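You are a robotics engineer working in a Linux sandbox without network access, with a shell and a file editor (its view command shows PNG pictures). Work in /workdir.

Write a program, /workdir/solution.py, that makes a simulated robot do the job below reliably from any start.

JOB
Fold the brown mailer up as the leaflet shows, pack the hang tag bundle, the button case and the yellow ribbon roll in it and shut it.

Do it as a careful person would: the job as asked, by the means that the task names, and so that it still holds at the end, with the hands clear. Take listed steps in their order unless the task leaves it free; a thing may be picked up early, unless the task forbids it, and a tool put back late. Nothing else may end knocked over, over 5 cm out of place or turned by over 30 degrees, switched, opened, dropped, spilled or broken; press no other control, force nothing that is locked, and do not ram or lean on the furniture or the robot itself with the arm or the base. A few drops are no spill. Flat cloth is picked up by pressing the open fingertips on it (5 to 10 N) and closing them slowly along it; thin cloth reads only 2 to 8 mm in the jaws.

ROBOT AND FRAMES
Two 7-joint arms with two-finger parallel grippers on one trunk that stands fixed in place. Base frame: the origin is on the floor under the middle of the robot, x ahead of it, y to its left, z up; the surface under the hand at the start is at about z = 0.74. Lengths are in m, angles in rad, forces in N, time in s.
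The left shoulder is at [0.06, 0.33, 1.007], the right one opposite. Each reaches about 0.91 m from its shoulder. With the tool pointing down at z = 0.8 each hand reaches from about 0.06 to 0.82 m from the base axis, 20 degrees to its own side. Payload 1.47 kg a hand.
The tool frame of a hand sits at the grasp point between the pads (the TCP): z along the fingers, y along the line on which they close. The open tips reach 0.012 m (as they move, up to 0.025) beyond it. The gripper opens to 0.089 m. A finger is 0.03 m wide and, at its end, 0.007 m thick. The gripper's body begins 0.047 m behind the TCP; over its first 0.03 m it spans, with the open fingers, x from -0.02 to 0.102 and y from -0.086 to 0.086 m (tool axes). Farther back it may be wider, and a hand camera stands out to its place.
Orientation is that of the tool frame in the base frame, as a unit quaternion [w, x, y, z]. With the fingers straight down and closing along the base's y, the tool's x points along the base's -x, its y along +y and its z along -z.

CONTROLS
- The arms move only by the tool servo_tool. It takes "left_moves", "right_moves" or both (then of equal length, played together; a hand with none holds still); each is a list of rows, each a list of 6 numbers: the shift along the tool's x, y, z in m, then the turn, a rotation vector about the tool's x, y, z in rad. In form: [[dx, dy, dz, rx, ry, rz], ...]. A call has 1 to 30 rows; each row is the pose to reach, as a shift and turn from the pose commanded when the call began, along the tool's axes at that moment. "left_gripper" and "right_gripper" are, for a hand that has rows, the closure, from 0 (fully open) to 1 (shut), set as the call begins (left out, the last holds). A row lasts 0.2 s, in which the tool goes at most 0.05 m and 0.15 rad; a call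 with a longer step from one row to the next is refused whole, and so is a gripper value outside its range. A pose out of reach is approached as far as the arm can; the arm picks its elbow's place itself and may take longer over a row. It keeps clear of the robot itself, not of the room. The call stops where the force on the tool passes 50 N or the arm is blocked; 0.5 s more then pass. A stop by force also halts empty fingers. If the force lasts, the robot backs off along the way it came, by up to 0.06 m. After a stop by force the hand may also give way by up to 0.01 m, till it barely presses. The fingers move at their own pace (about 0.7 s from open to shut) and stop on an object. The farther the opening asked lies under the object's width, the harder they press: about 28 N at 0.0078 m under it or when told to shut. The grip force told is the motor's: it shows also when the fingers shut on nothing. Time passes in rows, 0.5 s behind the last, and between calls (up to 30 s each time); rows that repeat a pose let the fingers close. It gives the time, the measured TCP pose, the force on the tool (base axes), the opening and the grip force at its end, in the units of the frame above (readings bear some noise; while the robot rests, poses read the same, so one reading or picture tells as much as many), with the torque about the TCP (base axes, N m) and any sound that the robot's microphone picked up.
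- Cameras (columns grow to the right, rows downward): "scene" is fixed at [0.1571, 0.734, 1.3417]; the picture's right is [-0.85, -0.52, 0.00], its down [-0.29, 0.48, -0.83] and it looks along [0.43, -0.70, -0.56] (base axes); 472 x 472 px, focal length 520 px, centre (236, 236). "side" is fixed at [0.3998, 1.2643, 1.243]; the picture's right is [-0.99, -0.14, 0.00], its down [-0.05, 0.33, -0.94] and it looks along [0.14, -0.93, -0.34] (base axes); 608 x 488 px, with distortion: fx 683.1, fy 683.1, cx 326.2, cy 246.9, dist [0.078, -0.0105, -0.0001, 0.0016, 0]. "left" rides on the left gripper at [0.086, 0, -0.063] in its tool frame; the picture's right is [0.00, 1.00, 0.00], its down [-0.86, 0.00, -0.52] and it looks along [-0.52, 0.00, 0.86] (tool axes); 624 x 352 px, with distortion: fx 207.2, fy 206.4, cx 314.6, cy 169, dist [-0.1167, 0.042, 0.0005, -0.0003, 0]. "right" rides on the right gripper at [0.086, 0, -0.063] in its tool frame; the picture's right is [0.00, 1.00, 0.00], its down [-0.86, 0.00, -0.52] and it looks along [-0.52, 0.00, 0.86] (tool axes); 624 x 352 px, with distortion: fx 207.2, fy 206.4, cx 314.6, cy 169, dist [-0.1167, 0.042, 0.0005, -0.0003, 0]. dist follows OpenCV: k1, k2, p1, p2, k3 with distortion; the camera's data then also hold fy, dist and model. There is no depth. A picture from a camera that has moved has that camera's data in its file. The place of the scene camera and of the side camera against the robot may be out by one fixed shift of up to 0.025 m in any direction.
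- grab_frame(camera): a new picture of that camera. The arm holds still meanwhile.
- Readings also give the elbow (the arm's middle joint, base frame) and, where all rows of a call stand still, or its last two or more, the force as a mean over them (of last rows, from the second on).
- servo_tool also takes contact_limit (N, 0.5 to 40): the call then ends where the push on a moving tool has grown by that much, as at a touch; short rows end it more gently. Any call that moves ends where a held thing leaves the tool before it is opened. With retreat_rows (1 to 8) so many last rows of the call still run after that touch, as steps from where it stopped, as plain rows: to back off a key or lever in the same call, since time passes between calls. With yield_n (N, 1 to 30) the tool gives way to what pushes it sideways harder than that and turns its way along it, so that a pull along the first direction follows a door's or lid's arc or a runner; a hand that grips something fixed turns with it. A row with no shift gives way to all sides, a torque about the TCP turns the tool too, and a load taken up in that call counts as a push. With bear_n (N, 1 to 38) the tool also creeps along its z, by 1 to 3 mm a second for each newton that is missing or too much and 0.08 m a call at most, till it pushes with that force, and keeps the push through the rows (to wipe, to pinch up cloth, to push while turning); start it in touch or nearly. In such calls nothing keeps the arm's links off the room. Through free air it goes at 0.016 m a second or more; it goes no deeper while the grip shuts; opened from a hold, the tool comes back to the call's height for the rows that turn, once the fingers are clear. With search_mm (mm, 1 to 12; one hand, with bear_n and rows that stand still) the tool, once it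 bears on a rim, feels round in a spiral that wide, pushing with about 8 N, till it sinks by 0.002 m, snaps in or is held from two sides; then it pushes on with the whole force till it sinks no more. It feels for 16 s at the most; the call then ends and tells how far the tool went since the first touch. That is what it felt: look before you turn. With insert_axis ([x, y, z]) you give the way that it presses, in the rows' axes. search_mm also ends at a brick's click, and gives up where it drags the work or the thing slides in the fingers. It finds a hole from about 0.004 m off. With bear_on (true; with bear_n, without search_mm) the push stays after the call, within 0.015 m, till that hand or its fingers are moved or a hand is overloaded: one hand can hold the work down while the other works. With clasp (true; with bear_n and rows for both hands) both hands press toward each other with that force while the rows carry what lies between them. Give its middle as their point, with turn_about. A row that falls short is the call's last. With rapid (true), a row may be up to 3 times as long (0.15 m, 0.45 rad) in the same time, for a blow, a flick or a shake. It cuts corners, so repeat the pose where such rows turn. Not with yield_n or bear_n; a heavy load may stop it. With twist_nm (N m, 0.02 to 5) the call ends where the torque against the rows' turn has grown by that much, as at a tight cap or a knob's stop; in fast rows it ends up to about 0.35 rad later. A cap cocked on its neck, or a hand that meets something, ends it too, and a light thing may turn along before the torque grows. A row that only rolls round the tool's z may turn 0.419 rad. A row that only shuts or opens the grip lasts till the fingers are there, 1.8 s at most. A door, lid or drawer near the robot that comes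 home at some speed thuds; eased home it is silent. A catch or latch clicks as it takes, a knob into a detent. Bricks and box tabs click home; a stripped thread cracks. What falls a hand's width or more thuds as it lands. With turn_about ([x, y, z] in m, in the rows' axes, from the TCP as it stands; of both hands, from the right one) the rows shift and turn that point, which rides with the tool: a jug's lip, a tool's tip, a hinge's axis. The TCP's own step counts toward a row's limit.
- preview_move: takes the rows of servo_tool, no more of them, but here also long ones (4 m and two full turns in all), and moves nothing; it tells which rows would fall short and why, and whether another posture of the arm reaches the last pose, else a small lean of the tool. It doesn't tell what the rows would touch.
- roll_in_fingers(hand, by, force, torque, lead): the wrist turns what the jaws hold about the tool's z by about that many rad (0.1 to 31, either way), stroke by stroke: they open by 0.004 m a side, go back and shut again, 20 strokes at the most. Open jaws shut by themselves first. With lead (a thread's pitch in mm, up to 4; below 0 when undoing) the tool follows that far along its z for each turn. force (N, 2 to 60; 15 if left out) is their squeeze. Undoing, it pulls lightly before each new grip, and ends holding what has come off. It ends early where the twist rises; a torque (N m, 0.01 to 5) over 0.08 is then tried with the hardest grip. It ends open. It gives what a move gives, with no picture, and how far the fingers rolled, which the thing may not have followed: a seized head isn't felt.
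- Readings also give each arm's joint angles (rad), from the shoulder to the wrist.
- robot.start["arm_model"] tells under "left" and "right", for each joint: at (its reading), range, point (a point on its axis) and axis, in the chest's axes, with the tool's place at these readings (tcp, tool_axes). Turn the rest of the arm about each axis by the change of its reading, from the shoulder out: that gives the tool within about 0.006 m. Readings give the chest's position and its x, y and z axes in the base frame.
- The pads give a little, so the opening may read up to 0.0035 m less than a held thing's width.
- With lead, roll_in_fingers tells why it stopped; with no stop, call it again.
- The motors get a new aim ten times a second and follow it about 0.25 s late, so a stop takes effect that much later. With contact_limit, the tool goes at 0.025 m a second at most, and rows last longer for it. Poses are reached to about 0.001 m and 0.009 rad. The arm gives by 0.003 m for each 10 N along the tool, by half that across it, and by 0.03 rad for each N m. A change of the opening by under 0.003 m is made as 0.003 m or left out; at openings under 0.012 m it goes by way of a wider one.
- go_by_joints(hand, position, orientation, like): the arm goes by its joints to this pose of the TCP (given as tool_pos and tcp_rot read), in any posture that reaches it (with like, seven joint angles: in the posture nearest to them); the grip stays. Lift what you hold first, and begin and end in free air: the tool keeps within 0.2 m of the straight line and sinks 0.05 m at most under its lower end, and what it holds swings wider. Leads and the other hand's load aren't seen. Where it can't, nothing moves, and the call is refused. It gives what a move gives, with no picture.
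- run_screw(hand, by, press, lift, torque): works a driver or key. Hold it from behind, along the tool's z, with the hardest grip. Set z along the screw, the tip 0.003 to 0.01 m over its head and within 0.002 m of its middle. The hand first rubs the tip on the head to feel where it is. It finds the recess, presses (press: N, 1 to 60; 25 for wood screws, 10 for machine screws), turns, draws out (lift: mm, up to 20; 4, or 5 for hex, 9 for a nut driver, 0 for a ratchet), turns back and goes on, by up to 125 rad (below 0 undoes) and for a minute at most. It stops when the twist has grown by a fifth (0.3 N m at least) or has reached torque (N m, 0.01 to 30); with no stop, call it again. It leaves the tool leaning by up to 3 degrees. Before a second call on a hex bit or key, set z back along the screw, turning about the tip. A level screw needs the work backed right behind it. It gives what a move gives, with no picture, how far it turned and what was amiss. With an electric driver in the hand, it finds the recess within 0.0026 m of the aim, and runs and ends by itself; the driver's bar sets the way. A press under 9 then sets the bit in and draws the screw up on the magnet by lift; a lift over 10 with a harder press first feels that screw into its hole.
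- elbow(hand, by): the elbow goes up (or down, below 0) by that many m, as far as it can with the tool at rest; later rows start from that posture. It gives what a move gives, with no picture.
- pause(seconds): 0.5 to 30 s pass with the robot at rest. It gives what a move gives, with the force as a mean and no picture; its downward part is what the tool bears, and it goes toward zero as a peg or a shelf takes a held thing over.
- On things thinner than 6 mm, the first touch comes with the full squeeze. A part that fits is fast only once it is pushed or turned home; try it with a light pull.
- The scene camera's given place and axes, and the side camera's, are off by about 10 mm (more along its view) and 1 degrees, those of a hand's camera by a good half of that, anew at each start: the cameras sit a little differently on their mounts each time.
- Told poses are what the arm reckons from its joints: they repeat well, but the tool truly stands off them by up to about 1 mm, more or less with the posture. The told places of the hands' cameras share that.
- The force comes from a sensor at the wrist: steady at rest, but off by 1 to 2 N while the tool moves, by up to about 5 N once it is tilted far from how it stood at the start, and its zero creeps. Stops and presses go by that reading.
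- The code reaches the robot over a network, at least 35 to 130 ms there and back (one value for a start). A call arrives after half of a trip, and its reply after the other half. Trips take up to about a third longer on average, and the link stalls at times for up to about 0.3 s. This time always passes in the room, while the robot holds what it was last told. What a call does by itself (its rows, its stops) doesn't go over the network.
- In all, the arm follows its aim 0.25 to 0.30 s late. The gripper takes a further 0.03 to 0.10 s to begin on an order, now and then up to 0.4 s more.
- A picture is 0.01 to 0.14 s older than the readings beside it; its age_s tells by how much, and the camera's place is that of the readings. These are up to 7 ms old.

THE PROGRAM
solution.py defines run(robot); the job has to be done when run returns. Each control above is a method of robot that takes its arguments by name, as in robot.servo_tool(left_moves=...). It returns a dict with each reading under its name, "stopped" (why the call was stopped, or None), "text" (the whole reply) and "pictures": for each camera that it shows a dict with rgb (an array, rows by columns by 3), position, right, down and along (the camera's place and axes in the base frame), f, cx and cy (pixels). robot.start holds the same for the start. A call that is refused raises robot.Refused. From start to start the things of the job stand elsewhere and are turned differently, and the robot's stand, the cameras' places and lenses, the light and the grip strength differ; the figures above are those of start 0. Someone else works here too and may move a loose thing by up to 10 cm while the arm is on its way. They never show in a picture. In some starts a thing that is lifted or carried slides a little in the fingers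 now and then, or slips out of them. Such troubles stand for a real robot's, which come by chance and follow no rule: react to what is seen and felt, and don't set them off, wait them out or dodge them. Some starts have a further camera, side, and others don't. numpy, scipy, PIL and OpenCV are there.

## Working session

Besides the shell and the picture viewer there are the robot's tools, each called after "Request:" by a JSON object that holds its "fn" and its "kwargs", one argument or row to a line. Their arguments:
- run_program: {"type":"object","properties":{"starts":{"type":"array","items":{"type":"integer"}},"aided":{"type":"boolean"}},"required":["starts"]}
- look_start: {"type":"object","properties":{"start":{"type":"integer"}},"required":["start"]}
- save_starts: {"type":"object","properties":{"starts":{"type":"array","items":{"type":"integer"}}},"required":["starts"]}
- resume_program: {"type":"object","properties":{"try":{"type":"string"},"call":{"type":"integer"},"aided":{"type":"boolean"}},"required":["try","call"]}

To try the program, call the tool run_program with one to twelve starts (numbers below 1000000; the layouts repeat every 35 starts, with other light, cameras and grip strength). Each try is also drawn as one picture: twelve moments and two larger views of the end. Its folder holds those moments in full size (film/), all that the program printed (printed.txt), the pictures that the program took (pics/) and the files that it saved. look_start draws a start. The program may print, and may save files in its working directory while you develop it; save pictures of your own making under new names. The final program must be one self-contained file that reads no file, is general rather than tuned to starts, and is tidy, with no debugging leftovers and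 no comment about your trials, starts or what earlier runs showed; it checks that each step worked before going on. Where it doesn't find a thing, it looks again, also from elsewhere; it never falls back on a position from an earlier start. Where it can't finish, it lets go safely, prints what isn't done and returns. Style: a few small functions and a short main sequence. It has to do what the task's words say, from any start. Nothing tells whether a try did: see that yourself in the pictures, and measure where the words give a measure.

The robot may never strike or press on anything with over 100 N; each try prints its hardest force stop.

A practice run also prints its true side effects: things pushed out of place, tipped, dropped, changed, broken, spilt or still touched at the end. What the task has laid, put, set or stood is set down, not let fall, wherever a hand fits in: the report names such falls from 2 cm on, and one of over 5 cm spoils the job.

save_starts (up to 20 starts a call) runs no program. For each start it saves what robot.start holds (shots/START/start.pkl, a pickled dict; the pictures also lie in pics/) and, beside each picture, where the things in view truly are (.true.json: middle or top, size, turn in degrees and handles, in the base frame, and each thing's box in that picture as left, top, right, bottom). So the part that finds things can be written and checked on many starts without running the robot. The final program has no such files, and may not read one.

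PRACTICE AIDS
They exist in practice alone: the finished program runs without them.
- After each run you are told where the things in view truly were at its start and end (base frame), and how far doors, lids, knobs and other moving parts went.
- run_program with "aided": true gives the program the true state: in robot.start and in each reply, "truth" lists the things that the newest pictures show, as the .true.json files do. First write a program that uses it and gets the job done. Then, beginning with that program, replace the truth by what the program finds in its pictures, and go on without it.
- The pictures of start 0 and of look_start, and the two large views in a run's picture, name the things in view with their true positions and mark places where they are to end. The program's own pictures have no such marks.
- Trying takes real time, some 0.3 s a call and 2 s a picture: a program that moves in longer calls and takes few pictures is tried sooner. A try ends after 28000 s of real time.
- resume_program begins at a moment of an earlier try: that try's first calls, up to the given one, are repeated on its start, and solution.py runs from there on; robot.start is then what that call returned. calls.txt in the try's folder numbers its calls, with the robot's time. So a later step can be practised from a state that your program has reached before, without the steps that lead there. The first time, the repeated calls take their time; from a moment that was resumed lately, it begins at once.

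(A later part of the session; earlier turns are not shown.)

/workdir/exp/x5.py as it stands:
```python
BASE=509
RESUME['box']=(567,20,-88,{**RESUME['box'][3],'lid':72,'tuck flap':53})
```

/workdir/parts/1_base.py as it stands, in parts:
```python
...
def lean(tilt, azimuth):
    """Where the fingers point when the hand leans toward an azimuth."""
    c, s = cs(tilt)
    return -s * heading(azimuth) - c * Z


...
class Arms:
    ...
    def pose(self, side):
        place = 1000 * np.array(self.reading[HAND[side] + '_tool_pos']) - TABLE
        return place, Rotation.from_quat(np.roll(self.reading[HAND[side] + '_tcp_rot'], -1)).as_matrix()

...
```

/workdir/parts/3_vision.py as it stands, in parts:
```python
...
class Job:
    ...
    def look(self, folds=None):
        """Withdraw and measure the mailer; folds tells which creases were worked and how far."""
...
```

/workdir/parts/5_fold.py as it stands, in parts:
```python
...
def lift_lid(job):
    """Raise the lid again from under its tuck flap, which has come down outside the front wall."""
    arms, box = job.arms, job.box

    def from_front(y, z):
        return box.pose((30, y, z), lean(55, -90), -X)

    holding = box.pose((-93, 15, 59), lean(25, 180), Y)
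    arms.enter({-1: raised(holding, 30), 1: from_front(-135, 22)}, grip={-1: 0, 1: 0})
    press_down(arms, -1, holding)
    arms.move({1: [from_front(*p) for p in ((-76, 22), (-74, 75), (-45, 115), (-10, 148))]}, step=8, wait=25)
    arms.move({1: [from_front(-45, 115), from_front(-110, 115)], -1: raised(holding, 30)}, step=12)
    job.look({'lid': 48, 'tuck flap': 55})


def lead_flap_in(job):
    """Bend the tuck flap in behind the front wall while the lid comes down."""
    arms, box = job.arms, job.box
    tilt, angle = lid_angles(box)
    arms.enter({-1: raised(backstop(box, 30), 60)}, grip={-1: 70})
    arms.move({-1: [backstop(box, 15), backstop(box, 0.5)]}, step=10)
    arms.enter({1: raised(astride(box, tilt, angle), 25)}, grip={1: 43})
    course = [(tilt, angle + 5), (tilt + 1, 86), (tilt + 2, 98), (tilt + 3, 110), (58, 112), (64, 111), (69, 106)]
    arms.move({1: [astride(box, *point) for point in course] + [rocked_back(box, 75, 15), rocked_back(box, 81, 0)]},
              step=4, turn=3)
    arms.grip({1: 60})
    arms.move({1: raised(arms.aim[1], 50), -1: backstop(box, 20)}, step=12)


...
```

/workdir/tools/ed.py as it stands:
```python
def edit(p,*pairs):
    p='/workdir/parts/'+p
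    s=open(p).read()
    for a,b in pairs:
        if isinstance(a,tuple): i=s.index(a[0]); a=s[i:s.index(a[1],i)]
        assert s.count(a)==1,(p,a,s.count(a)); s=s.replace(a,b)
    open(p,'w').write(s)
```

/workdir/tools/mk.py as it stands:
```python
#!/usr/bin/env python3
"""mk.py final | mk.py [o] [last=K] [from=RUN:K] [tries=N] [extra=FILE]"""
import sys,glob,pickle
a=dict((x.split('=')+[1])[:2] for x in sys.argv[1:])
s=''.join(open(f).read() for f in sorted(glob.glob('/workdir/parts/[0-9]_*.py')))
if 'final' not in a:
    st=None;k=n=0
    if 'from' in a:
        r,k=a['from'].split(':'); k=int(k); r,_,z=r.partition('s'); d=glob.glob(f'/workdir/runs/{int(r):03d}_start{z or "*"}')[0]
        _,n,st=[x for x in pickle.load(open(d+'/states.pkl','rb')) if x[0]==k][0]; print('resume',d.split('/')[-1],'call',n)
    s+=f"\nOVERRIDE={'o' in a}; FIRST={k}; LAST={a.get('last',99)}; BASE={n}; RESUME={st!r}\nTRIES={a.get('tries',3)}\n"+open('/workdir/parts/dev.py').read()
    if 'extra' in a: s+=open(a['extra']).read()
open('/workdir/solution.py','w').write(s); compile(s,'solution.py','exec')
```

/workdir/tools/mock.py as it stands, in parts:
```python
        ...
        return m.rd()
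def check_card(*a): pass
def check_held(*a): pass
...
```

```bash
cd /workdir; grep -v swing runs/058_start32/log.txt | sed 's/ e[LR][FB][0-9]*//g' | cut -c1-200
```

```text
== 13 shut the lid after call 509 clock 1146.4 real 0
#511 lift_lid:1191 l[-93  16  89]F[0.4 0.1 0.2]w0 r[  27 -134   23]F[-0.1  0.3 -0.2]w0 m[-2  3]y1t0 wL89
#512 press_down:863 l[-93  16  75]F[ 0.3 -0.  -0.3]w0 r[  28 -135   22]F[ 0.1  0.5 -0.5]w0 m[-2  3]y1t0 wL89
#513 press_down:864 l[-92  17  66]F[-1.2 -4.2 11. ]w0 r[  28 -135   23]F[ 0.2  0.4 -0.3]w0 m[-1  3]y1t0 wL89
#516 lift_lid:1193 l[-94  20  65]F[-1.   1.3  8.1]w0 r[ 28 -11 148]F[ 1.1 -1.  -0.8]w0 m[ 8 26]y13t3 wL87 lid36 wR87 tuck32
#517 lift_lid:1194 l[-93  16  89]F[ 0.7  0.3 -0.1]w0 r[  28 -110  115]F[ 0.1 -0.  -0.2]w0 m[ 6 23]y13t0 wL86 lid35 tuck50
  look (589,14,-75) o0.94 err[-0.8 -0.7]-0.5 tuck48/50 wL81/86 wR81/86 lid34/35
#525 lead_flap_in:1202 l[  2 106  88]F[0.7 0.1 0.3]w69 m[0 1]y0t0 wL86 wR86 Rt94
#526 lead_flap_in:1203 l[ 2 76 28]F[ 0.3  0.  -0.4]w69 m[0 1]y1t0 wL86 Ri86 Rt94
#528 lead_flap_in:1204 l[ 2 77 28]F[ 0.5 -0.  -0.1]w69 r[  4 -19 188]F[ 0.4 -0.8  0.4]w43 m[0 1]y0t0 wL86 Ri86 Rt94
#531 lead_flap_in:1206 l[ 2 77 27]F[ 0.1 -0.  -0.4]w69 r[  4 -39  79]F[ 0.4 -1.2  2. ]w44 m[-1  0]y0t0 wL89 lid79 wR89 Rt94 tuck98
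#532 lead_flap_in:1208 l[ 2 77 27]F[ 0.  -0.2 -0.4]w69 r[  4 -39  81]F[ 0.5 -0.6 -0.2]w60 m[-1  0]y0t0 wL89 lid79 wR89 Rt94 tuck98
#533 lead_flap_in:1209 l[ 1 96 27]F[ 0.4 -0.  -0.3]w69 r[  5 -40 131]F[ 0.5 -0.9 -0.2]w60 m[-1  0]y0t0 wL89 lid79 wR89 Rt94 tuck98
#534 shut:1218 l[ 1 96 27]F[ 0.6 -0.2 -0.3]w69 r[ 14 -35 121]F[ 0.5 -0.8 -0.2]w0 m[-1  0]y0t0 wL89 lid79 wR89 Rt94 tuck98
#536 shut:1219 l[ 1 96 27]F[ 0.5 -0.2 -0.1]w69 r[ 15 -41  63]F[ 0.2 -1.2  1.7]w0 m[-1  0]y0t0 lid92 Ri86 wR89 Rt93 tuck88
#537 shut:1220 l[ 1 96 27]F[ 0.4 -0.  -0.2]w69 r[ 15 -41 103]F[ 0.4 -0.5 -0.1]w0 m[-1  0]y0t0 wL89 lid92 Ri86 wR89 Rt93 tuck88
  look (588,14,-75) o0.90 err[-0.5 -1.1]-0.4 wL81/89 lid84/92 wR81/89/90/90
end real 206
```

```bash
cd /workdir/tools; python3 - <<'EOF'
from ed import edit
edit('5_fold.py',
("box.pose((30, y, z), lean(55, -90), -X)","box.pose((5, y, z), lean(55, -90), -X)"),
("((-76, 22), (-74, 75), (-45, 115), (-10, 148))","((-76, 22), (-78, 75), (-66, 110), (-44, 140))"),
("[from_front(-45, 115), from_front(-110, 115)]","[from_front(-66, 110), from_front(-120, 110)]"),
("job.look({'lid': 48, 'tuck flap': 55})","job.look({'lid': 45, 'tuck flap': 55})"))
EOF
python3 mk.py from=56s32:13 extra=../exp/x5.py
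```

```text
resume 056_start32 call 491
```

Request:
{"fn": "resume_program", "kwargs": {
  "try": "056_start32",
  "call": 509,
  "aided": true
}}

```text
start 32: the program ran to its end; ended at 1340 s after 69 calls; force stops 0; side effects: none; picture: runs/059_start32/film.png
truly, at the start (base frame, m): brown mailer middle [0.578, -0.109, 0.741], turned -106.0 degrees; hang tag bundle middle [0.726, -0.414, 0.748], turned -76.0 degrees; brown mailer inside top [0.582, -0.111, 0.743], turned -106.0 degrees; button case middle [0.648, 0.261, 0.748], turned 130.0 degrees; yellow ribbon roll middle [0.83, -0.356, 0.748], turned 139.0 degrees; brown mailer right inner wall middle [0.523, -0.296, 0.741], turned to 0.0 degrees (shut 90.0, open 0.0); brown mailer left front ear middle [0.526, 0.027, 0.741], turned to -0.0 degrees (shut 90.0, open 0.0); brown mailer right wall top middle [0.533, -0.263, 0.741], turned to 0.0 degrees (shut 90.0, open 0.0); brown mailer right outer wall middle [0.543, -0.229, 0.741], turned to -0.0 degrees (shut 90.0, open 0.0); brown mailer right front ear middle [0.46, -0.196, 0.741], turned to -0.0 degrees (shut 90.0, open 0.0); brown mailer front wall middle [0.492, -0.084, 0.741], turned to 0.0 degrees (shut 90.0, open 0.0); brown mailer left outer wall middle [0.614, 0.01, 0.741], turned to -0.0 degrees (shut 90.0, open 0.0); brown mailer left wall top middle [0.624, 0.044, 0.741], turned to 0.0 degrees (shut 90.0, open 0.0); brown mailer right back ear middle [0.631, -0.246, 0.741], turned to 0.0 degrees (shut 90.0, open 0.0); brown mailer left inner wall middle [0.633, 0.077, 0.741], turned to 0.0 degrees (shut 90.0, open 0.0); brown mailer right lid wing middle [0.721, -0.262, 0.741], turned to 0.0 degrees (shut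 90.0, open 0.0)
truly, at the end (base frame, m): hang tag bundle middle [0.571, 0.013, 0.767], turned -174.0 degrees; brown mailer left wall top middle [0.567, 0.104, 0.805], turned to 89.3 degrees (shut 90.0, open 0.0); brown mailer right wall top middle [0.587, -0.075, 0.804], turned to 93.2 degrees (shut 90.0, open 0.0); brown mailer left lid wing middle [0.569, 0.096, 0.779], turned to 89.0 degrees (shut 90.0, open 0.0); brown mailer right lid wing middle [0.588, -0.068, 0.779], turned to 89.0 degrees (shut 90.0, open 0.0); brown mailer lid middle [0.578, 0.014, 0.803], turned to 91.3 degrees (shut 90.0, open 0.0); brown mailer left outer wall middle [0.567, 0.107, 0.773], turned to 89.6 degrees (shut 90.0, open 0.0); brown mailer left inner wall middle [0.567, 0.1, 0.774], turned to 90.0 degrees (shut 90.0, open 0.0); brown mailer right outer wall middle [0.588, -0.079, 0.773], turned to 89.6 degrees (shut 90.0, open 0.0); brown mailer right inner wall middle [0.587, -0.072, 0.773], turned to 86.1 degrees (shut 90.0, open 0.0); brown mailer tuck flap middle [0.521, 0.008, 0.773], turned to 88.2 degrees (shut 90.0, open 0.0); brown mailer front wall middle [0.518, 0.007, 0.773], turned to 89.6 degrees (shut 90.0, open 0.0); brown mailer back wall middle [0.635, 0.021, 0.773], turned to 90.6 degrees (shut 90.0, open 0.0)
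truly, parts that move: brown mailer right inner wall turns from 90 (shut) to 0 (open) degrees: 0 at the start, 0 to 86.1 on the way, 86.1 at the end; brown mailer left front ear turns from 90 (shut) to 0 (open) degrees: -0 at the start, -0 to -0 on the way, -0 at the end; brown mailer right wall top turns from 90 (shut) to 0 (open) degrees: 0 at the start, 0 to 93.8 on the way, 93.2 at the end; brown mailer right outer wall turns from 90 (shut) to 0 (open) degrees: -0 at the start, -0 to 89.6 on the way, 89.6 at the end; brown mailer right front ear turns from 90 (shut) to 0 (open) degrees: -0 at the start, -0 to -0 on the way, -0 at the end; brown mailer front wall turns from 90 (shut) to 0 (open) degrees: 0 at the start, 0 to 91.1 on the way, 89.6 at the end; brown mailer left outer wall turns from 90 (shut) to 0 (open) degrees: -0 at the start, -0 to 90.4 on the way, 89.6 at the end; brown mailer left wall top turns from 90 (shut) to 0 (open) degrees: 0 at the start, 0 to 89.5 on the way, 89.3 at the end
  #544 TROUBLE not folded far enough: lid, tuck flap
The mailer is folded, packed and shut.
```

```bash
cd /workdir; grep -v swing runs/059_start32/log.txt | sed 's/ e[LR][FB][0-9]*//g' | cut -c1-200
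```

```text
== 13 shut the lid after call 509 clock 1146.4 real 0
#511 lift_lid:1191 l[-93  16  89]F[0.5 0.4 0. ]w0 r[   2 -135   23]F[ 0.2  0.2 -0.5]w0
#512 press_down:863 l[-92  16  75]F[ 0.6  0.1 -0.3]w0 r[   3 -135   23]F[ 0.   0.6 -0.2]w0
#513 press_down:864 l[-92  17  66]F[-0.7 -3.3 10.8]w0 r[   3 -135   23]F[ 0.   0.4 -0.3]w0
#516 lift_lid:1193 l[-93  19  65]F[0.1 1.  7.4]w0 r[  4 -45 140]F[ 0.1  0.2 -0.5]w0
#517 lift_lid:1194 l[-93  16  89]F[ 0.5  0.1 -0.3]w0 r[   4 -120  111]F[0.3 0.4 0. ]w0
  look (574,16,-83) o0.95 err[-2.2 -0.8]-0.5 tuck31/32 wL81/88 wR81/88 lid40/41 Rt90/94 Ri90/86
#526 lead_flap_in:1202 l[  2 107  90]F[ 0.4  0.4 -0.2]w69 m[0 2]y0t0 wL88 Ri86 wR88 Rt94
#527 lead_flap_in:1203 l[ 2 78 28]F[ 0.6  0.1 -0.1]w69 m[0 2]y0t0 wL88 Ri86 wR88 Rt94
#529 lead_flap_in:1204 l[ 2 77 28]F[ 0.4 -0.1 -0.2]w69 r[  5 -26 187]F[ 0.2 -0.6  0.5]w43 m[0 2]y0t0 wL88 Ri86 wR88 Rt94
#532 lead_flap_in:1206 l[ 2 77 28]F[0.1 0.5 0.1]w69 r[  5 -39  78]F[ 0.1 -1.   2.4]w42 m[0 3]y0t0 wL89 lid80 Ri86 wR89 Rt94 tuck53
#533 lead_flap_in:1208 l[ 2 78 28]F[ 0.4  0.1 -0.1]w69 r[  5 -40  80]F[ 0.5 -0.5 -0.2]w59 m[0 3]y0t0 wL89 lid80 Ri86 wR89 Rt94 tuck53
#534 lead_flap_in:1209 l[ 2 97 28]F[ 0.4  0.2 -0.4]w69 r[  5 -40 131]F[ 0.4 -0.7  0.2]w59 m[0 3]y0t0 wL89 lid80 Ri86 wR89 Rt94 tuck53
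#535 shut:1218 l[ 2 97 28]F[ 0.7  0.  -0.4]w69 r[ 15 -35 122]F[ 0.6 -0.5 -0.4]w0 m[0 3]y0t0 wL89 lid80 Ri86 wR89 Rt94 tuck53
#537 shut:1219 l[ 2 97 28]F[ 0.5  0.1 -0.3]w69 r[ 15 -41  69]F[ 2.5 -4.1 11.5]w0 m[0 3]y0t0 wL89 lid87 Ri86 wR89 Rt93 tuck34
#538 shut:1220 l[ 2 97 28]F[ 0.5  0.2 -0.5]w69 r[ 15 -41 103]F[ 0.2 -0.8  0. ]w0 m[0 3]y0t0 wL89 lid71 Ri86 wR89 Rt93 tuck40
  look (575,16,-83) o0.92 err[-1.6 -1. ]-0.2 wL81/89 wR81/89 tuck36/40 lid71/71
  #544 TROUBLE not folded far enough: lid, tuck flap
#546 lift_lid:1191 l[-93  17  89]F[ 0.6 -0.1 -0.4]w0 r[   5 -135   22]F[0.1 0.2 0.2]w0 m[-1  2]y0t0 F91 wL89 Ri86 wR89 Rt93 tuck40
#547 press_down:863 l[-93  16  76]F[ 0.   0.2 -0.2]w0 r[   5 -135   22]F[0.3 0.1 0. ]w0 m[-1  2]y0t0 F91 wL89 Ri86 wR89 Rt93 tuck40
#548 press_down:864 l[-92  18  66]F[-1.6 -4.3 11. ]w0 r[   5 -135   22]F[0.2 0.3 0.1]w0 m[-1  2]y0t0 F91 wL89 Ri86 wR89 Rt93 tuck40
#551 lift_lid:1193 l[-93  19  65]F[-2.  -0.9  8.9]w0 r[  5 -44 140]F[ 0.7  0.3 -0.6]w0 m[0 3]y0t0 F91 wL88 lid38 Ri86 wR87 Rt93 tuck33
#552 lift_lid:1194 l[-93  17  89]F[ 0.4 -0.  -0.2]w0 r[   5 -120  110]F[ 0.3  0.1 -0.3]w0 m[1 2]y1t0 F91 wL87 lid38 Ri86 wR87 Rt93 tuck40
  look (576,14,-84) o0.94 err[-0.8 -1.2]-0.6 tuck38/40 wL81/87 wR81/87 lid37/38
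#560 lead_flap_in:1202 l[  3 108  90]F[0.5 0.2 0.7]w69 m[-1  1]y1t0 F91 wL87 Ri86 wR87 Rt93
#561 lead_flap_in:1203 l[ 2 78 29]F[ 0.2 -0.2 -0.2]w69 m[-1  1]y1t0 F91 wL87 Ri86 wR87 Rt93
#563 lead_flap_in:1204 l[ 2 78 28]F[ 0.4 -0.  -0.2]w69 r[  6 -22 188]F[ 0.4 -0.8 -0.3]w42 m[-1  1]y1t0 F91 wL87 Ri86 wR87 Rt93
#566 lead_flap_in:1206 l[ 2 77 28]F[ 0.2  0.1 -0.1]w69 r[  6 -39  79]F[ 1.4 -1.3  2.4]w42 m[0 1]y-0t0 wL89 lid80 Ri86 wR89 Rt93 tuck98
#567 lead_flap_in:1208 l[ 2 77 28]F[ 0.3  0.2 -0.1]w69 r[  5 -39  81]F[ 0.9 -0.9 -0.2]w60 m[0 1]y-0t0 wL89 lid80 Ri86 wR89 Rt93 tuck98
#568 lead_flap_in:1209 l[ 2 97 28]F[ 0.5 -0.1 -0.3]w69 r[  6 -39 131]F[ 0.5 -0.6  0. ]w60 m[0 1]y-0t0 wL89 lid80 Ri86 wR89 Rt93 tuck98
#569 shut:1218 l[ 2 97 28]F[ 0.6  0.  -0.4]w69 r[ 16 -35 122]F[ 0.1 -0.9 -0.5]w0 m[0 1]y-0t0 wL89 lid80 Ri86 wR89 Rt93 tuck98
#571 shut:1219 l[ 2 97 28]F[ 0.5 -0.2 -0.1]w69 r[ 16 -41  64]F[ 0.2 -0.6  0.7]w0 m[0 1]y-0t0 wL89 lid91 Ri86 wR89 Rt93 tuck88
#572 shut:1220 l[ 2 97 28]F[ 0.4 -0.  -0.3]w69 r[ 16 -41 103]F[ 0.7 -0.6 -0.2]w0 m[0 1]y-0t0 wL89 lid91 Ri86 wR89 Rt93 tuck88
  look (575,14,-84) o0.91 err[-1.6 -0.3]-0.5 wL81/89 wR81/89 lid84/91 tuck93/88
end real 216
```

```bash
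cd /workdir/tools; python3 - <<'EOF'
from ed import edit
edit('5_fold.py',
("    course = [(tilt, angle + 5), (tilt + 1, 86), (tilt + 2, 98), (tilt + 3, 110), (58, 112), (64, 111), (69, 106)]",
 "    course = [*np.linspace((tilt, angle + 5), (tilt + 3, 110), 6), (58, 112), (64, 111), (69, 106)]"),
("job.look({'lid': 45, 'tuck flap': 55})","job.look({'lid': 40, 'tuck flap': 45})"))
EOF
sed -i "s/^def check_card(\*a): pass/def check_card(*a): pass\nArms.width=lambda self,s,w=Arms.width: max(w(self,s),8)/" mock.py; python3 mock.py 9 | tail -22;  python3 mk.py tries=3
```

```text
l press_side_home:1044   [-0.09  0.28  0.95  2.21  2.18 -0.68 -1.58] sw13 dq0.14 
l withdraw:243           [-0.43  0.1   1.19  1.65  2.71 -1.16 -2.28] sw7 dq0.18 
l withdraw:248G          [ 0.39 -0.02 -0.03  1.69 -0.    1.48  1.93] sw0 dq0.00 
l withdraw:250           [ 0.39 -0.02 -0.03  1.69 -0.    1.48  1.93] sw0 dq0.00 
r raise_side:1007        [0.49 0.05 0.01 2.39 0.71 0.61 1.49] sw0 dq0.17 
r raise_side:1009        [0.52 0.25 0.07 2.35 0.88 0.45 1.37] sw1 dq0.04 
r raise_side:1010        [0.52 0.25 0.07 2.35 0.88 0.45 1.37] sw1 dq0.00 
r raise_side:1011        [0.43 0.17 0.09 2.38 1.07 0.55 1.16] sw1 dq0.06 
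r raise_side:1014        [0.51 0.25 0.08 2.35 0.88 0.45 1.37] sw1 dq0.06 
r roll_side:1071         [0.51 0.25 0.08 2.35 0.88 0.45 1.37] sw1 dq0.00 
r roll_side:1072         [0.49 0.05 0.   2.39 0.71 0.61 1.49] sw-0 dq0.10 
r press_side_home:1040   [ 0.49 -0.2   0.01  2.42  0.56  0.78  1.7 ] sw-0 dq0.09 
r press_side_home:1041   [ 0.56  0.19 -0.    2.33 -0.76  0.33  1.24] sw-0 dq0.11 
r press_side_home:1043   [ 0.58  0.24 -0.03  2.33 -0.84  0.29  1.32] sw-0 dq0.01 
r press_side_home:1044   [ 0.57 -0.04  0.05  2.52 -0.7   0.39  1.24] sw-0 dq0.13 
r withdraw:243           [ 0.48  0.05 -0.03  1.61  0.    1.49  2.02] sw-0 dq0.13 
r withdraw:250           [ 0.48  0.05 -0.03  1.61  0.    1.49  2.02] sw-0 dq0.00 
67.0
s
left raise_side:1006 [500. 165. 360.]->[502. 164. 349.]->[500. 165. 360.] low323 dq2.5
left raise_side:1007 [500. 165. 360.]->[508. 296. 360.]->[470. 308. 340.] low285 dq1.6
left withdraw:248 [440. 125. 350.]->[646.   9. 565.]->[500. 165. 360.] low327 dq4.2
```

Request:
{"fn": "run_program", "kwargs": {
  "starts": [17,18,19,20,21,22,25,26,28,29,31,34],
  "aided": true
}}

```text
start 17: the program ran to its end; ended at 964 s after 422 calls; force stops 0; side effects: none; picture: runs/060_start17/film.png
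truly, at the start (base frame, m): brown mailer middle [0.447, 0.245, 0.741], turned -128.0 degrees; hang tag bundle middle [0.425, -0.044, 0.748], turned -29.0 degrees; brown mailer inside top [0.451, 0.242, 0.743], turned -128.0 degrees; button case middle [0.562, 0.52, 0.748], turned 62.0 degrees; yellow ribbon roll middle [0.433, -0.17, 0.748], turned -86.0 degrees; brown mailer left front ear middle [0.448, 0.391, 0.741], turned to -0.0 degrees (shut 90.0, open 0.0); brown mailer left wall top middle [0.545, 0.372, 0.741], turned to 0.0 degrees (shut 90.0, open 0.0); brown mailer left inner wall middle [0.566, 0.399, 0.741], turned to 0.0 degrees (shut 90.0, open 0.0); brown mailer left outer wall middle [0.524, 0.344, 0.741], turned to -0.0 degrees (shut 90.0, open 0.0); brown mailer right lid wing middle [0.526, 0.052, 0.741], turned to 0.0 degrees (shut 90.0, open 0.0); brown mailer right back ear middle [0.447, 0.098, 0.741], turned to 0.0 degrees (shut 90.0, open 0.0); brown mailer front wall middle [0.376, 0.3, 0.741], turned to 0.0 degrees (shut 90.0, open 0.0); brown mailer right inner wall middle [0.329, 0.091, 0.741], turned to 0.0 degrees (shut 90.0, open 0.0); brown mailer right wall top middle [0.35, 0.118, 0.741], turned to 0.0 degrees (shut 90.0, open 0.0); brown mailer right outer wall middle [0.371, 0.146, 0.741], turned to -0.0 degrees (shut 90.0, open 0.0); brown mailer lid middle [0.59, 0.135, 0.741], turned to -0.0 degrees (shut 90.0, open 0.0)
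truly, at the end (base frame, m): brown mailer middle [0.517, 0.023, 0.741], turned -88.0 degrees; hang tag bundle middle [0.518, 0.023, 0.751], turned 2.0 degrees; brown mailer inside top [0.521, 0.023, 0.743], turned -88.0 degrees; button case middle [0.518, 0.022, 0.767], turned 2.0 degrees; yellow ribbon roll middle [0.513, 0.023, 0.784], turned -2.0 degrees; brown mailer right wall top middle [0.52, -0.067, 0.804], turned to 92.4 degrees (shut 90.0, open 0.0); brown mailer left wall top middle [0.515, 0.113, 0.804], turned to 94.9 degrees (shut 90.0, open 0.0); brown mailer right lid wing middle [0.52, -0.059, 0.78], turned to 89.0 degrees (shut 90.0, open 0.0); brown mailer left lid wing middle [0.515, 0.106, 0.78], turned to 88.0 degrees (shut 90.0, open 0.0); brown mailer lid middle [0.518, 0.023, 0.803], turned to 90.1 degrees (shut 90.0, open 0.0); brown mailer right outer wall middle [0.52, -0.07, 0.773], turned to 89.6 degrees (shut 90.0, open 0.0); brown mailer left outer wall middle [0.515, 0.117, 0.773], turned to 89.6 degrees (shut 90.0, open 0.0); brown mailer right inner wall middle [0.52, -0.063, 0.773], turned to 86.9 degrees (shut 90.0, open 0.0); brown mailer left inner wall middle [0.515, 0.11, 0.773], turned to 85.5 degrees (shut 90.0, open 0.0); brown mailer right front ear middle [0.487, -0.068, 0.772], turned to 89.5 degrees (shut 90.0, open 0.0); brown mailer right back ear middle [0.552, -0.066, 0.771], turned to 89.5 degrees (shut 90.0, open 0.0)
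truly, parts that move: brown mailer left front ear turns from 90 (shut) to 0 (open) degrees: -0 at the start, -6.9 to 148.9 on the way, 89.5 at the end; brown mailer left wall top turns from 90 (shut) to 0 (open) degrees: 0 at the start, -0.4 to 99.5 on the way, 94.9 at the end; brown mailer left inner wall turns from 90 (shut) to 0 (open) degrees: 0 at the start, 0 to 107.5 on the way, 85.5 at the end; brown mailer left outer wall turns from 90 (shut) to 0 (open) degrees: -0 at the start, -0.1 to 90.4 on the way, 89.6 at the end; brown mailer right lid wing turns from 90 (shut) to 0 (open) degrees: 0 at the start, -0.5 to 93.1 on the way, 89 at the end; brown mailer right back ear turns from 90 (shut) to 0 (open) degrees: 0 at the start, -3.8 to 147.8 on the way, 89.5 at the end; brown mailer front wall turns from 90 (shut) to 0 (open) degrees: 0 at the start, 0 to 138.2 on the way, 89.2 at the end; brown mailer right inner wall turns from 90 (shut) to 0 (open) degrees: 0 at the start, 0 to 108.4 on the way, 86.9 at the end
The mailer is folded, packed and shut.

start 18: the program ran to its end; ended at 1077 s after 478 calls; force stops 0; side effects: none; picture: runs/060_start18/film.png
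truly, at the start (base frame, m): brown mailer middle [0.601, -0.012, 0.741], turned -37.0 degrees; hang tag bundle middle [0.527, -0.29, 0.748], turned -166.0 degrees; brown mailer inside top [0.603, -0.009, 0.743], turned -37.0 degrees; button case middle [0.551, 0.292, 0.748], turned 84.0 degrees; yellow ribbon roll middle [0.696, -0.279, 0.748], turned 89.0 degrees; brown mailer left inner wall middle [0.446, 0.105, 0.741], turned to 0.0 degrees (shut 90.0, open 0.0); brown mailer left wall top middle [0.474, 0.084, 0.741], turned to 0.0 degrees (shut 90.0, open 0.0); brown mailer left outer wall middle [0.501, 0.063, 0.741], turned to -0.0 degrees (shut 90.0, open 0.0); brown mailer left back ear middle [0.562, 0.129, 0.741], turned to 0.0 degrees (shut 90.0, open 0.0); brown mailer left front ear middle [0.454, -0.013, 0.741], turned to -0.0 degrees (shut 90.0, open 0.0); brown mailer left lid wing middle [0.626, 0.195, 0.741], turned to 0.0 degrees (shut 90.0, open 0.0); brown mailer back wall middle [0.656, 0.06, 0.741], turned to -0.0 degrees (shut 90.0, open 0.0); brown mailer front wall middle [0.546, -0.084, 0.741], turned to 0.0 degrees (shut 90.0, open 0.0); brown mailer right front ear middle [0.639, -0.154, 0.741], turned to -0.0 degrees (shut 90.0, open 0.0); brown mailer lid middle [0.709, 0.13, 0.741], turned to -0.0 degrees (shut 90.0, open 0.0); brown mailer tuck flap middle [0.761, 0.198, 0.741], turned to -0.0 degrees (shut 90.0, open 0.0)
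truly, at the end (base frame, m): brown mailer middle [0.508, 0.028, 0.741], turned -86.0 degrees; hang tag bundle middle [0.505, 0.028, 0.751], turned 5.0 degrees; brown mailer inside top [0.512, 0.028, 0.743], turned -86.0 degrees; button case middle [0.513, 0.029, 0.767], turned 4.0 degrees; yellow ribbon roll middle [0.501, 0.029, 0.784], turned 169.0 degrees; brown mailer right wall top middle [0.515, -0.062, 0.804], turned to 91.9 degrees (shut 90.0, open 0.0); brown mailer left wall top middle [0.501, 0.118, 0.804], turned to 94.9 degrees (shut 90.0, open 0.0); brown mailer right lid wing middle [0.515, -0.054, 0.779], turned to 88.9 degrees (shut 90.0, open 0.0); brown mailer left lid wing middle [0.502, 0.11, 0.779], turned to 88.0 degrees (shut 90.0, open 0.0); brown mailer lid middle [0.508, 0.028, 0.802], turned to 91.1 degrees (shut 90.0, open 0.0); brown mailer right outer wall middle [0.515, -0.065, 0.773], turned to 89.6 degrees (shut 90.0, open 0.0); brown mailer right inner wall middle [0.515, -0.058, 0.773], turned to 87.5 degrees (shut 90.0, open 0.0); brown mailer left outer wall middle [0.501, 0.121, 0.773], turned to 89.6 degrees (shut 90.0, open 0.0); brown mailer right front ear middle [0.482, -0.065, 0.772], turned to 89.5 degrees (shut 90.0, open 0.0); brown mailer left inner wall middle [0.501, 0.114, 0.773], turned to 85.4 degrees (shut 90.0, open 0.0); brown mailer left back ear middle [0.533, 0.12, 0.771], turned to 89.5 degrees (shut 90.0, open 0.0)
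truly, parts that move: brown mailer left inner wall turns from 90 (shut) to 0 (open) degrees: 0 at the start, 0 to 110.2 on the way, 85.4 at the end; brown mailer left wall top turns from 90 (shut) to 0 (open) degrees: 0 at the start, -0.4 to 99.3 on the way, 94.9 at the end; brown mailer left outer wall turns from 90 (shut) to 0 (open) degrees: -0 at the start, -0.3 to 90.4 on the way, 89.6 at the end; brown mailer left back ear turns from 90 (shut) to 0 (open) degrees: 0 at the start, -1.2 to 144.6 on the way, 89.5 at the end; brown mailer left front ear turns from 90 (shut) to 0 (open) degrees: -0 at the start, -6.2 to 146.9 on the way, 89.5 at the end; brown mailer left lid wing turns from 90 (shut) to 0 (open) degrees: 0 at the start, 0 to 94.1 on the way, 88 at the end; brown mailer back wall turns from 90 (shut) to 0 (open) degrees: -0 at the start, -0.5 to 91.4 on the way, 91.2 at the end; brown mailer front wall turns from 90 (shut) to 0 (open) degrees: 0 at the start, 0 to 137.8 on the way, 89.2 at the end
  #339 TROUBLE the button case is not where it was
The mailer is folded, packed and shut.

start 19: the program ran to its end; ended at 1024 s after 434 calls; force stops 0; side effects: none; picture: runs/060_start19/film.png
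truly, at the start (base frame, m): brown mailer middle [0.513, 0.072, 0.741], turned -149.0 degrees; hang tag bundle middle [0.55, -0.326, 0.748], turned 105.0 degrees; brown mailer inside top [0.515, 0.069, 0.743], turned -149.0 degrees; button case middle [0.567, 0.393, 0.748], turned -92.0 degrees; yellow ribbon roll middle [0.391, -0.235, 0.748], turned 76.0 degrees; brown mailer right lid wing middle [0.517, -0.136, 0.741], turned to 0.0 degrees (shut 90.0, open 0.0); brown mailer right back ear middle [0.46, -0.064, 0.741], turned to 0.0 degrees (shut 90.0, open 0.0); brown mailer front wall middle [0.466, 0.149, 0.741], turned to 0.0 degrees (shut 90.0, open 0.0); brown mailer right inner wall middle [0.347, -0.029, 0.741], turned to 0.0 degrees (shut 90.0, open 0.0); brown mailer right wall top middle [0.376, -0.011, 0.741], turned to 0.0 degrees (shut 90.0, open 0.0); brown mailer right front ear middle [0.367, 0.088, 0.741], turned to -0.0 degrees (shut 90.0, open 0.0); brown mailer right outer wall middle [0.406, 0.007, 0.741], turned to -0.0 degrees (shut 90.0, open 0.0); brown mailer lid middle [0.606, -0.081, 0.741], turned to -0.0 degrees (shut 90.0, open 0.0); brown mailer left front ear middle [0.566, 0.209, 0.741], turned to -0.0 degrees (shut 90.0, open 0.0); brown mailer back wall middle [0.56, -0.005, 0.741], turned to -0.0 degrees (shut 90.0, open 0.0); brown mailer tuck flap middle [0.651, -0.154, 0.741], turned to -0.0 degrees (shut 90.0, open 0.0)
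truly, at the end (base frame, m): brown mailer middle [0.506, 0.018, 0.741], turned -90.0 degrees; hang tag bundle middle [0.502, 0.016, 0.751], turned -179.0 degrees; brown mailer inside top [0.51, 0.018, 0.743], turned -90.0 degrees; button case middle [0.513, 0.016, 0.767], turned -180.0 degrees; yellow ribbon roll middle [0.505, 0.017, 0.784], turned 163.0 degrees; brown mailer left wall top middle [0.505, 0.108, 0.804], turned to 94.8 degrees (shut 90.0, open 0.0); brown mailer right wall top middle [0.507, -0.072, 0.804], turned to 91.3 degrees (shut 90.0, open 0.0); brown mailer left lid wing middle [0.505, 0.101, 0.779], turned to 88.0 degrees (shut 90.0, open 0.0); brown mailer right lid wing middle [0.507, -0.064, 0.779], turned to 89.0 degrees (shut 90.0, open 0.0); brown mailer lid middle [0.506, 0.018, 0.803], turned to 90.5 degrees (shut 90.0, open 0.0); brown mailer left outer wall middle [0.505, 0.112, 0.773], turned to 89.6 degrees (shut 90.0, open 0.0); brown mailer right outer wall middle [0.507, -0.075, 0.773], turned to 89.6 degrees (shut 90.0, open 0.0); brown mailer left inner wall middle [0.505, 0.105, 0.773], turned to 85.4 degrees (shut 90.0, open 0.0); brown mailer right inner wall middle [0.506, -0.068, 0.773], turned to 88.1 degrees (shut 90.0, open 0.0); brown mailer left front ear middle [0.472, 0.108, 0.772], turned to 89.5 degrees (shut 90.0, open 0.0); brown mailer left back ear middle [0.537, 0.109, 0.771], turned to 89.5 degrees (shut 90.0, open 0.0)
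truly, parts that move: brown mailer right lid wing turns from 90 (shut) to 0 (open) degrees: 0 at the start, -0.4 to 95 on the way, 89 at the end; brown mailer right back ear turns from 90 (shut) to 0 (open) degrees: 0 at the start, -3.5 to 143.8 on the way, 89.5 at the end; brown mailer front wall turns from 90 (shut) to 0 (open) degrees: 0 at the start, 0 to 137.5 on the way, 89.2 at the end; brown mailer right inner wall turns from 90 (shut) to 0 (open) degrees: 0 at the start, 0 to 109.9 on the way, 88.1 at the end; brown mailer right wall top turns from 90 (shut) to 0 (open) degrees: 0 at the start, -0.6 to 94 on the way, 91.3 at the end; brown mailer right front ear turns from 90 (shut) to 0 (open) degrees: -0 at the start, -5.6 to 143.2 on the way, 89.5 at the end; brown mailer right outer wall turns from 90 (shut) to 0 (open) degrees: -0 at the start, -0 to 90.4 on the way, 89.6 at the end; brown mailer lid turns from 90 (shut) to 0 (open) degrees: -0 at the start, -12 to 90.5 on the way, 90.5 at the end
The mailer is folded, packed and shut.

start 20: the program ran to its end; ended at 968 s after 426 calls; force stops 0; side effects: none; picture: runs/060_start20/film.png
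truly, at the start (base frame, m): brown mailer middle [0.411, -0.049, 0.741], turned -81.0 degrees; hang tag bundle middle [0.566, -0.227, 0.748], turned -160.0 degrees; brown mailer inside top [0.415, -0.048, 0.743], turned -81.0 degrees; button case middle [0.542, 0.292, 0.748], turned -127.0 degrees; yellow ribbon roll middle [0.422, -0.402, 0.748], turned -149.0 degrees; brown mailer left lid wing middle [0.573, 0.083, 0.741], turned to 0.0 degrees (shut 90.0, open 0.0); brown mailer left back ear middle [0.481, 0.08, 0.741], turned to 0.0 degrees (shut 90.0, open 0.0); brown mailer lid middle [0.588, -0.021, 0.741], turned to -0.0 degrees (shut 90.0, open 0.0); brown mailer back wall middle [0.501, -0.035, 0.741], turned to -0.0 degrees (shut 90.0, open 0.0); brown mailer tuck flap middle [0.672, -0.008, 0.741], turned to -0.0 degrees (shut 90.0, open 0.0); brown mailer left outer wall middle [0.392, 0.074, 0.741], turned to -0.0 degrees (shut 90.0, open 0.0); brown mailer left wall top middle [0.386, 0.109, 0.741], turned to 0.0 degrees (shut 90.0, open 0.0); brown mailer left inner wall middle [0.381, 0.143, 0.741], turned to 0.0 degrees (shut 90.0, open 0.0); brown mailer right inner wall middle [0.441, -0.241, 0.741], turned to 0.0 degrees (shut 90.0, open 0.0); brown mailer right wall top middle [0.436, -0.207, 0.741], turned to 0.0 degrees (shut 90.0, open 0.0); brown mailer right outer wall middle [0.431, -0.173, 0.741], turned to -0.0 degrees (shut 90.0, open 0.0)
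truly, at the end (base frame, m): brown mailer middle [0.51, 0.016, 0.741], turned -94.0 degrees; hang tag bundle middle [0.515, 0.015, 0.751], turned -4.0 degrees; brown mailer inside top [0.514, 0.016, 0.743], turned -94.0 degrees; button case middle [0.513, 0.016, 0.767], turned 177.0 degrees; yellow ribbon roll middle [0.507, 0.016, 0.784], turned -62.0 degrees; brown mailer right wall top middle [0.503, -0.074, 0.804], turned to 92.2 degrees (shut 90.0, open 0.0); brown mailer left wall top middle [0.517, 0.106, 0.804], turned to 93.8 degrees (shut 90.0, open 0.0); brown mailer right lid wing middle [0.504, -0.066, 0.78], turned to 89.0 degrees (shut 90.0, open 0.0); brown mailer left lid wing middle [0.516, 0.098, 0.78], turned to 89.0 degrees (shut 90.0, open 0.0); brown mailer lid middle [0.51, 0.016, 0.803], turned to 90.4 degrees (shut 90.0, open 0.0); brown mailer right outer wall middle [0.503, -0.077, 0.773], turned to 89.6 degrees (shut 90.0, open 0.0); brown mailer left outer wall middle [0.517, 0.109, 0.773], turned to 89.6 degrees (shut 90.0, open 0.0); brown mailer right inner wall middle [0.503, -0.07, 0.773], turned to 87.2 degrees (shut 90.0, open 0.0); brown mailer left inner wall middle [0.516, 0.102, 0.773], turned to 85.5 degrees (shut 90.0, open 0.0); brown mailer left front ear middle [0.484, 0.109, 0.772], turned to 89.5 degrees (shut 90.0, open 0.0); brown mailer right back ear middle [0.535, -0.076, 0.771], turned to 89.5 degrees (shut 90.0, open 0.0)
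truly, parts that move: brown mailer left lid wing turns from 90 (shut) to 0 (open) degrees: 0 at the start, -1.6 to 94.2 on the way, 89 at the end; brown mailer left back ear turns from 90 (shut) to 0 (open) degrees: 0 at the start, -1.2 to 149.4 on the way, 89.5 at the end; brown mailer lid turns from 90 (shut) to 0 (open) degrees: -0 at the start, -13 to 90.4 on the way, 90.4 at the end; brown mailer back wall turns from 90 (shut) to 0 (open) degrees: -0 at the start, -0.8 to 91.6 on the way, 91.2 at the end; brown mailer tuck flap turns from 90 (shut) to 0 (open) degrees: -0 at the start, -0 to 114.1 on the way, 89.2 at the end; brown mailer left outer wall turns from 90 (shut) to 0 (open) degrees: -0 at the start, -0.5 to 90.4 on the way, 89.6 at the end; brown mailer left wall top turns from 90 (shut) to 0 (open) degrees: 0 at the start, -0.5 to 99.4 on the way, 93.8 at the end; brown mailer left inner wall turns from 90 (shut) to 0 (open) degrees: 0 at the start, 0 to 108.1 on the way, 85.5 at the end
The mailer is folded, packed and shut.

start 21: the program ran to its end; ended at 1052 s after 470 calls; force stops 0; side effects: none; picture: runs/060_start21/film.png
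truly, at the start (base frame, m): brown mailer middle [0.497, 0.103, 0.741], turned 80.0 degrees; hang tag bundle middle [0.405, -0.16, 0.748], turned -38.0 degrees; brown mailer inside top [0.493, 0.104, 0.743], turned 80.0 degrees; button case middle [0.539, 0.428, 0.748], turned -132.0 degrees; yellow ribbon roll middle [0.654, -0.184, 0.748], turned 25.0 degrees; brown mailer left inner wall middle [0.463, -0.088, 0.741], turned to 0.0 degrees (shut 90.0, open 0.0); brown mailer left wall top middle [0.469, -0.054, 0.741], turned to 0.0 degrees (shut 90.0, open 0.0); brown mailer left outer wall middle [0.475, -0.02, 0.741], turned to -0.0 degrees (shut 90.0, open 0.0); brown mailer right back ear middle [0.429, 0.233, 0.741], turned to 0.0 degrees (shut 90.0, open 0.0); brown mailer right lid wing middle [0.337, 0.238, 0.741], turned to 0.0 degrees (shut 90.0, open 0.0); brown mailer left back ear middle [0.389, 0.004, 0.741], turned to 0.0 degrees (shut 90.0, open 0.0); brown mailer left front ear middle [0.564, -0.027, 0.741], turned to -0.0 degrees (shut 90.0, open 0.0); brown mailer back wall middle [0.407, 0.119, 0.741], turned to -0.0 degrees (shut 90.0, open 0.0); brown mailer right outer wall middle [0.518, 0.226, 0.741], turned to -0.0 degrees (shut 90.0, open 0.0); brown mailer lid middle [0.32, 0.134, 0.741], turned to -0.0 degrees (shut 90.0, open 0.0); brown mailer right wall top middle [0.524, 0.261, 0.741], turned to 0.0 degrees (shut 90.0, open 0.0)
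truly, at the end (base frame, m): brown mailer middle [0.512, 0.025, 0.741], turned -88.0 degrees; hang tag bundle middle [0.516, 0.025, 0.751], turned 3.0 degrees; brown mailer inside top [0.516, 0.025, 0.743], turned -88.0 degrees; button case middle [0.517, 0.026, 0.767], turned 2.0 degrees; yellow ribbon roll middle [0.51, 0.025, 0.784], turned 104.0 degrees; brown mailer left wall top middle [0.508, 0.115, 0.804], turned to 94.9 degrees (shut 90.0, open 0.0); brown mailer right wall top middle [0.515, -0.065, 0.804], turned to 93.7 degrees (shut 90.0, open 0.0); brown mailer left lid wing middle [0.508, 0.108, 0.779], turned to 88.0 degrees (shut 90.0, open 0.0); brown mailer right lid wing middle [0.515, -0.057, 0.779], turned to 89.0 degrees (shut 90.0, open 0.0); brown mailer lid middle [0.512, 0.025, 0.803], turned to 90.5 degrees (shut 90.0, open 0.0); brown mailer left outer wall middle [0.508, 0.118, 0.773], turned to 89.6 degrees (shut 90.0, open 0.0); brown mailer right outer wall middle [0.515, -0.068, 0.773], turned to 89.6 degrees (shut 90.0, open 0.0); brown mailer left inner wall middle [0.508, 0.112, 0.773], turned to 85.4 degrees (shut 90.0, open 0.0); brown mailer right inner wall middle [0.515, -0.061, 0.773], turned to 85.6 degrees (shut 90.0, open 0.0); brown mailer right front ear middle [0.482, -0.066, 0.772], turned to 89.5 degrees (shut 90.0, open 0.0); brown mailer left back ear middle [0.54, 0.116, 0.771], turned to 89.5 degrees (shut 90.0, open 0.0)
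truly, parts that move: brown mailer left inner wall turns from 90 (shut) to 0 (open) degrees: 0 at the start, 0 to 109.7 on the way, 85.4 at the end; brown mailer left wall top turns from 90 (shut) to 0 (open) degrees: 0 at the start, -0.4 to 99.4 on the way, 94.9 at the end; brown mailer left outer wall turns from 90 (shut) to 0 (open) degrees: -0 at the start, -0.5 to 90.4 on the way, 89.6 at the end; brown mailer right back ear turns from 90 (shut) to 0 (open) degrees: 0 at the start, -3.9 to 148.1 on the way, 89.5 at the end; brown mailer right lid wing turns from 90 (shut) to 0 (open) degrees: 0 at the start, -0.1 to 90.8 on the way, 89 at the end; brown mailer left back ear turns from 90 (shut) to 0 (open) degrees: 0 at the start, -1.2 to 146 on the way, 89.5 at the end; brown mailer left front ear turns from 90 (shut) to 0 (open) degrees: -0 at the start, -5.6 to 146.4 on the way, 89.5 at the end; brown mailer back wall turns from 90 (shut) to 0 (open) degrees: -0 at the start, -0.5 to 91.6 on the way, 91.2 at the end
  #305 TROUBLE the hang tag bundle is not in the fingers
The mailer is folded, packed and shut.

start 22: the program ran to its end; ended at 1047 s after 447 calls; force stops 0; side effects: none; picture: runs/060_start22/film.png
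truly, at the start (base frame, m): brown mailer middle [0.602, 0.18, 0.741], turned 92.0 degrees; hang tag bundle middle [0.753, -0.192, 0.748], turned -112.0 degrees; brown mailer inside top [0.598, 0.18, 0.743], turned 92.0 degrees; button case middle [0.654, 0.511, 0.748], turned -49.0 degrees; yellow ribbon roll middle [0.566, -0.216, 0.748], turned -159.0 degrees; brown mailer left inner wall middle [0.611, -0.014, 0.741], turned to 0.0 degrees (shut 90.0, open 0.0); brown mailer right lid wing middle [0.418, 0.278, 0.741], turned to 0.0 degrees (shut 90.0, open 0.0); brown mailer right back ear middle [0.508, 0.292, 0.741], turned to 0.0 degrees (shut 90.0, open 0.0); brown mailer left wall top middle [0.609, 0.02, 0.741], turned to 0.0 degrees (shut 90.0, open 0.0); brown mailer lid middle [0.423, 0.172, 0.741], turned to -0.0 degrees (shut 90.0, open 0.0); brown mailer back wall middle [0.512, 0.176, 0.741], turned to -0.0 degrees (shut 90.0, open 0.0); brown mailer left back ear middle [0.518, 0.06, 0.741], turned to 0.0 degrees (shut 90.0, open 0.0); brown mailer left outer wall middle [0.608, 0.055, 0.741], turned to -0.0 degrees (shut 90.0, open 0.0); brown mailer right outer wall middle [0.597, 0.305, 0.741], turned to -0.0 degrees (shut 90.0, open 0.0); brown mailer right wall top middle [0.596, 0.34, 0.741], turned to 0.0 degrees (shut 90.0, open 0.0); brown mailer tuck flap middle [0.338, 0.169, 0.741], turned to -0.0 degrees (shut 90.0, open 0.0)
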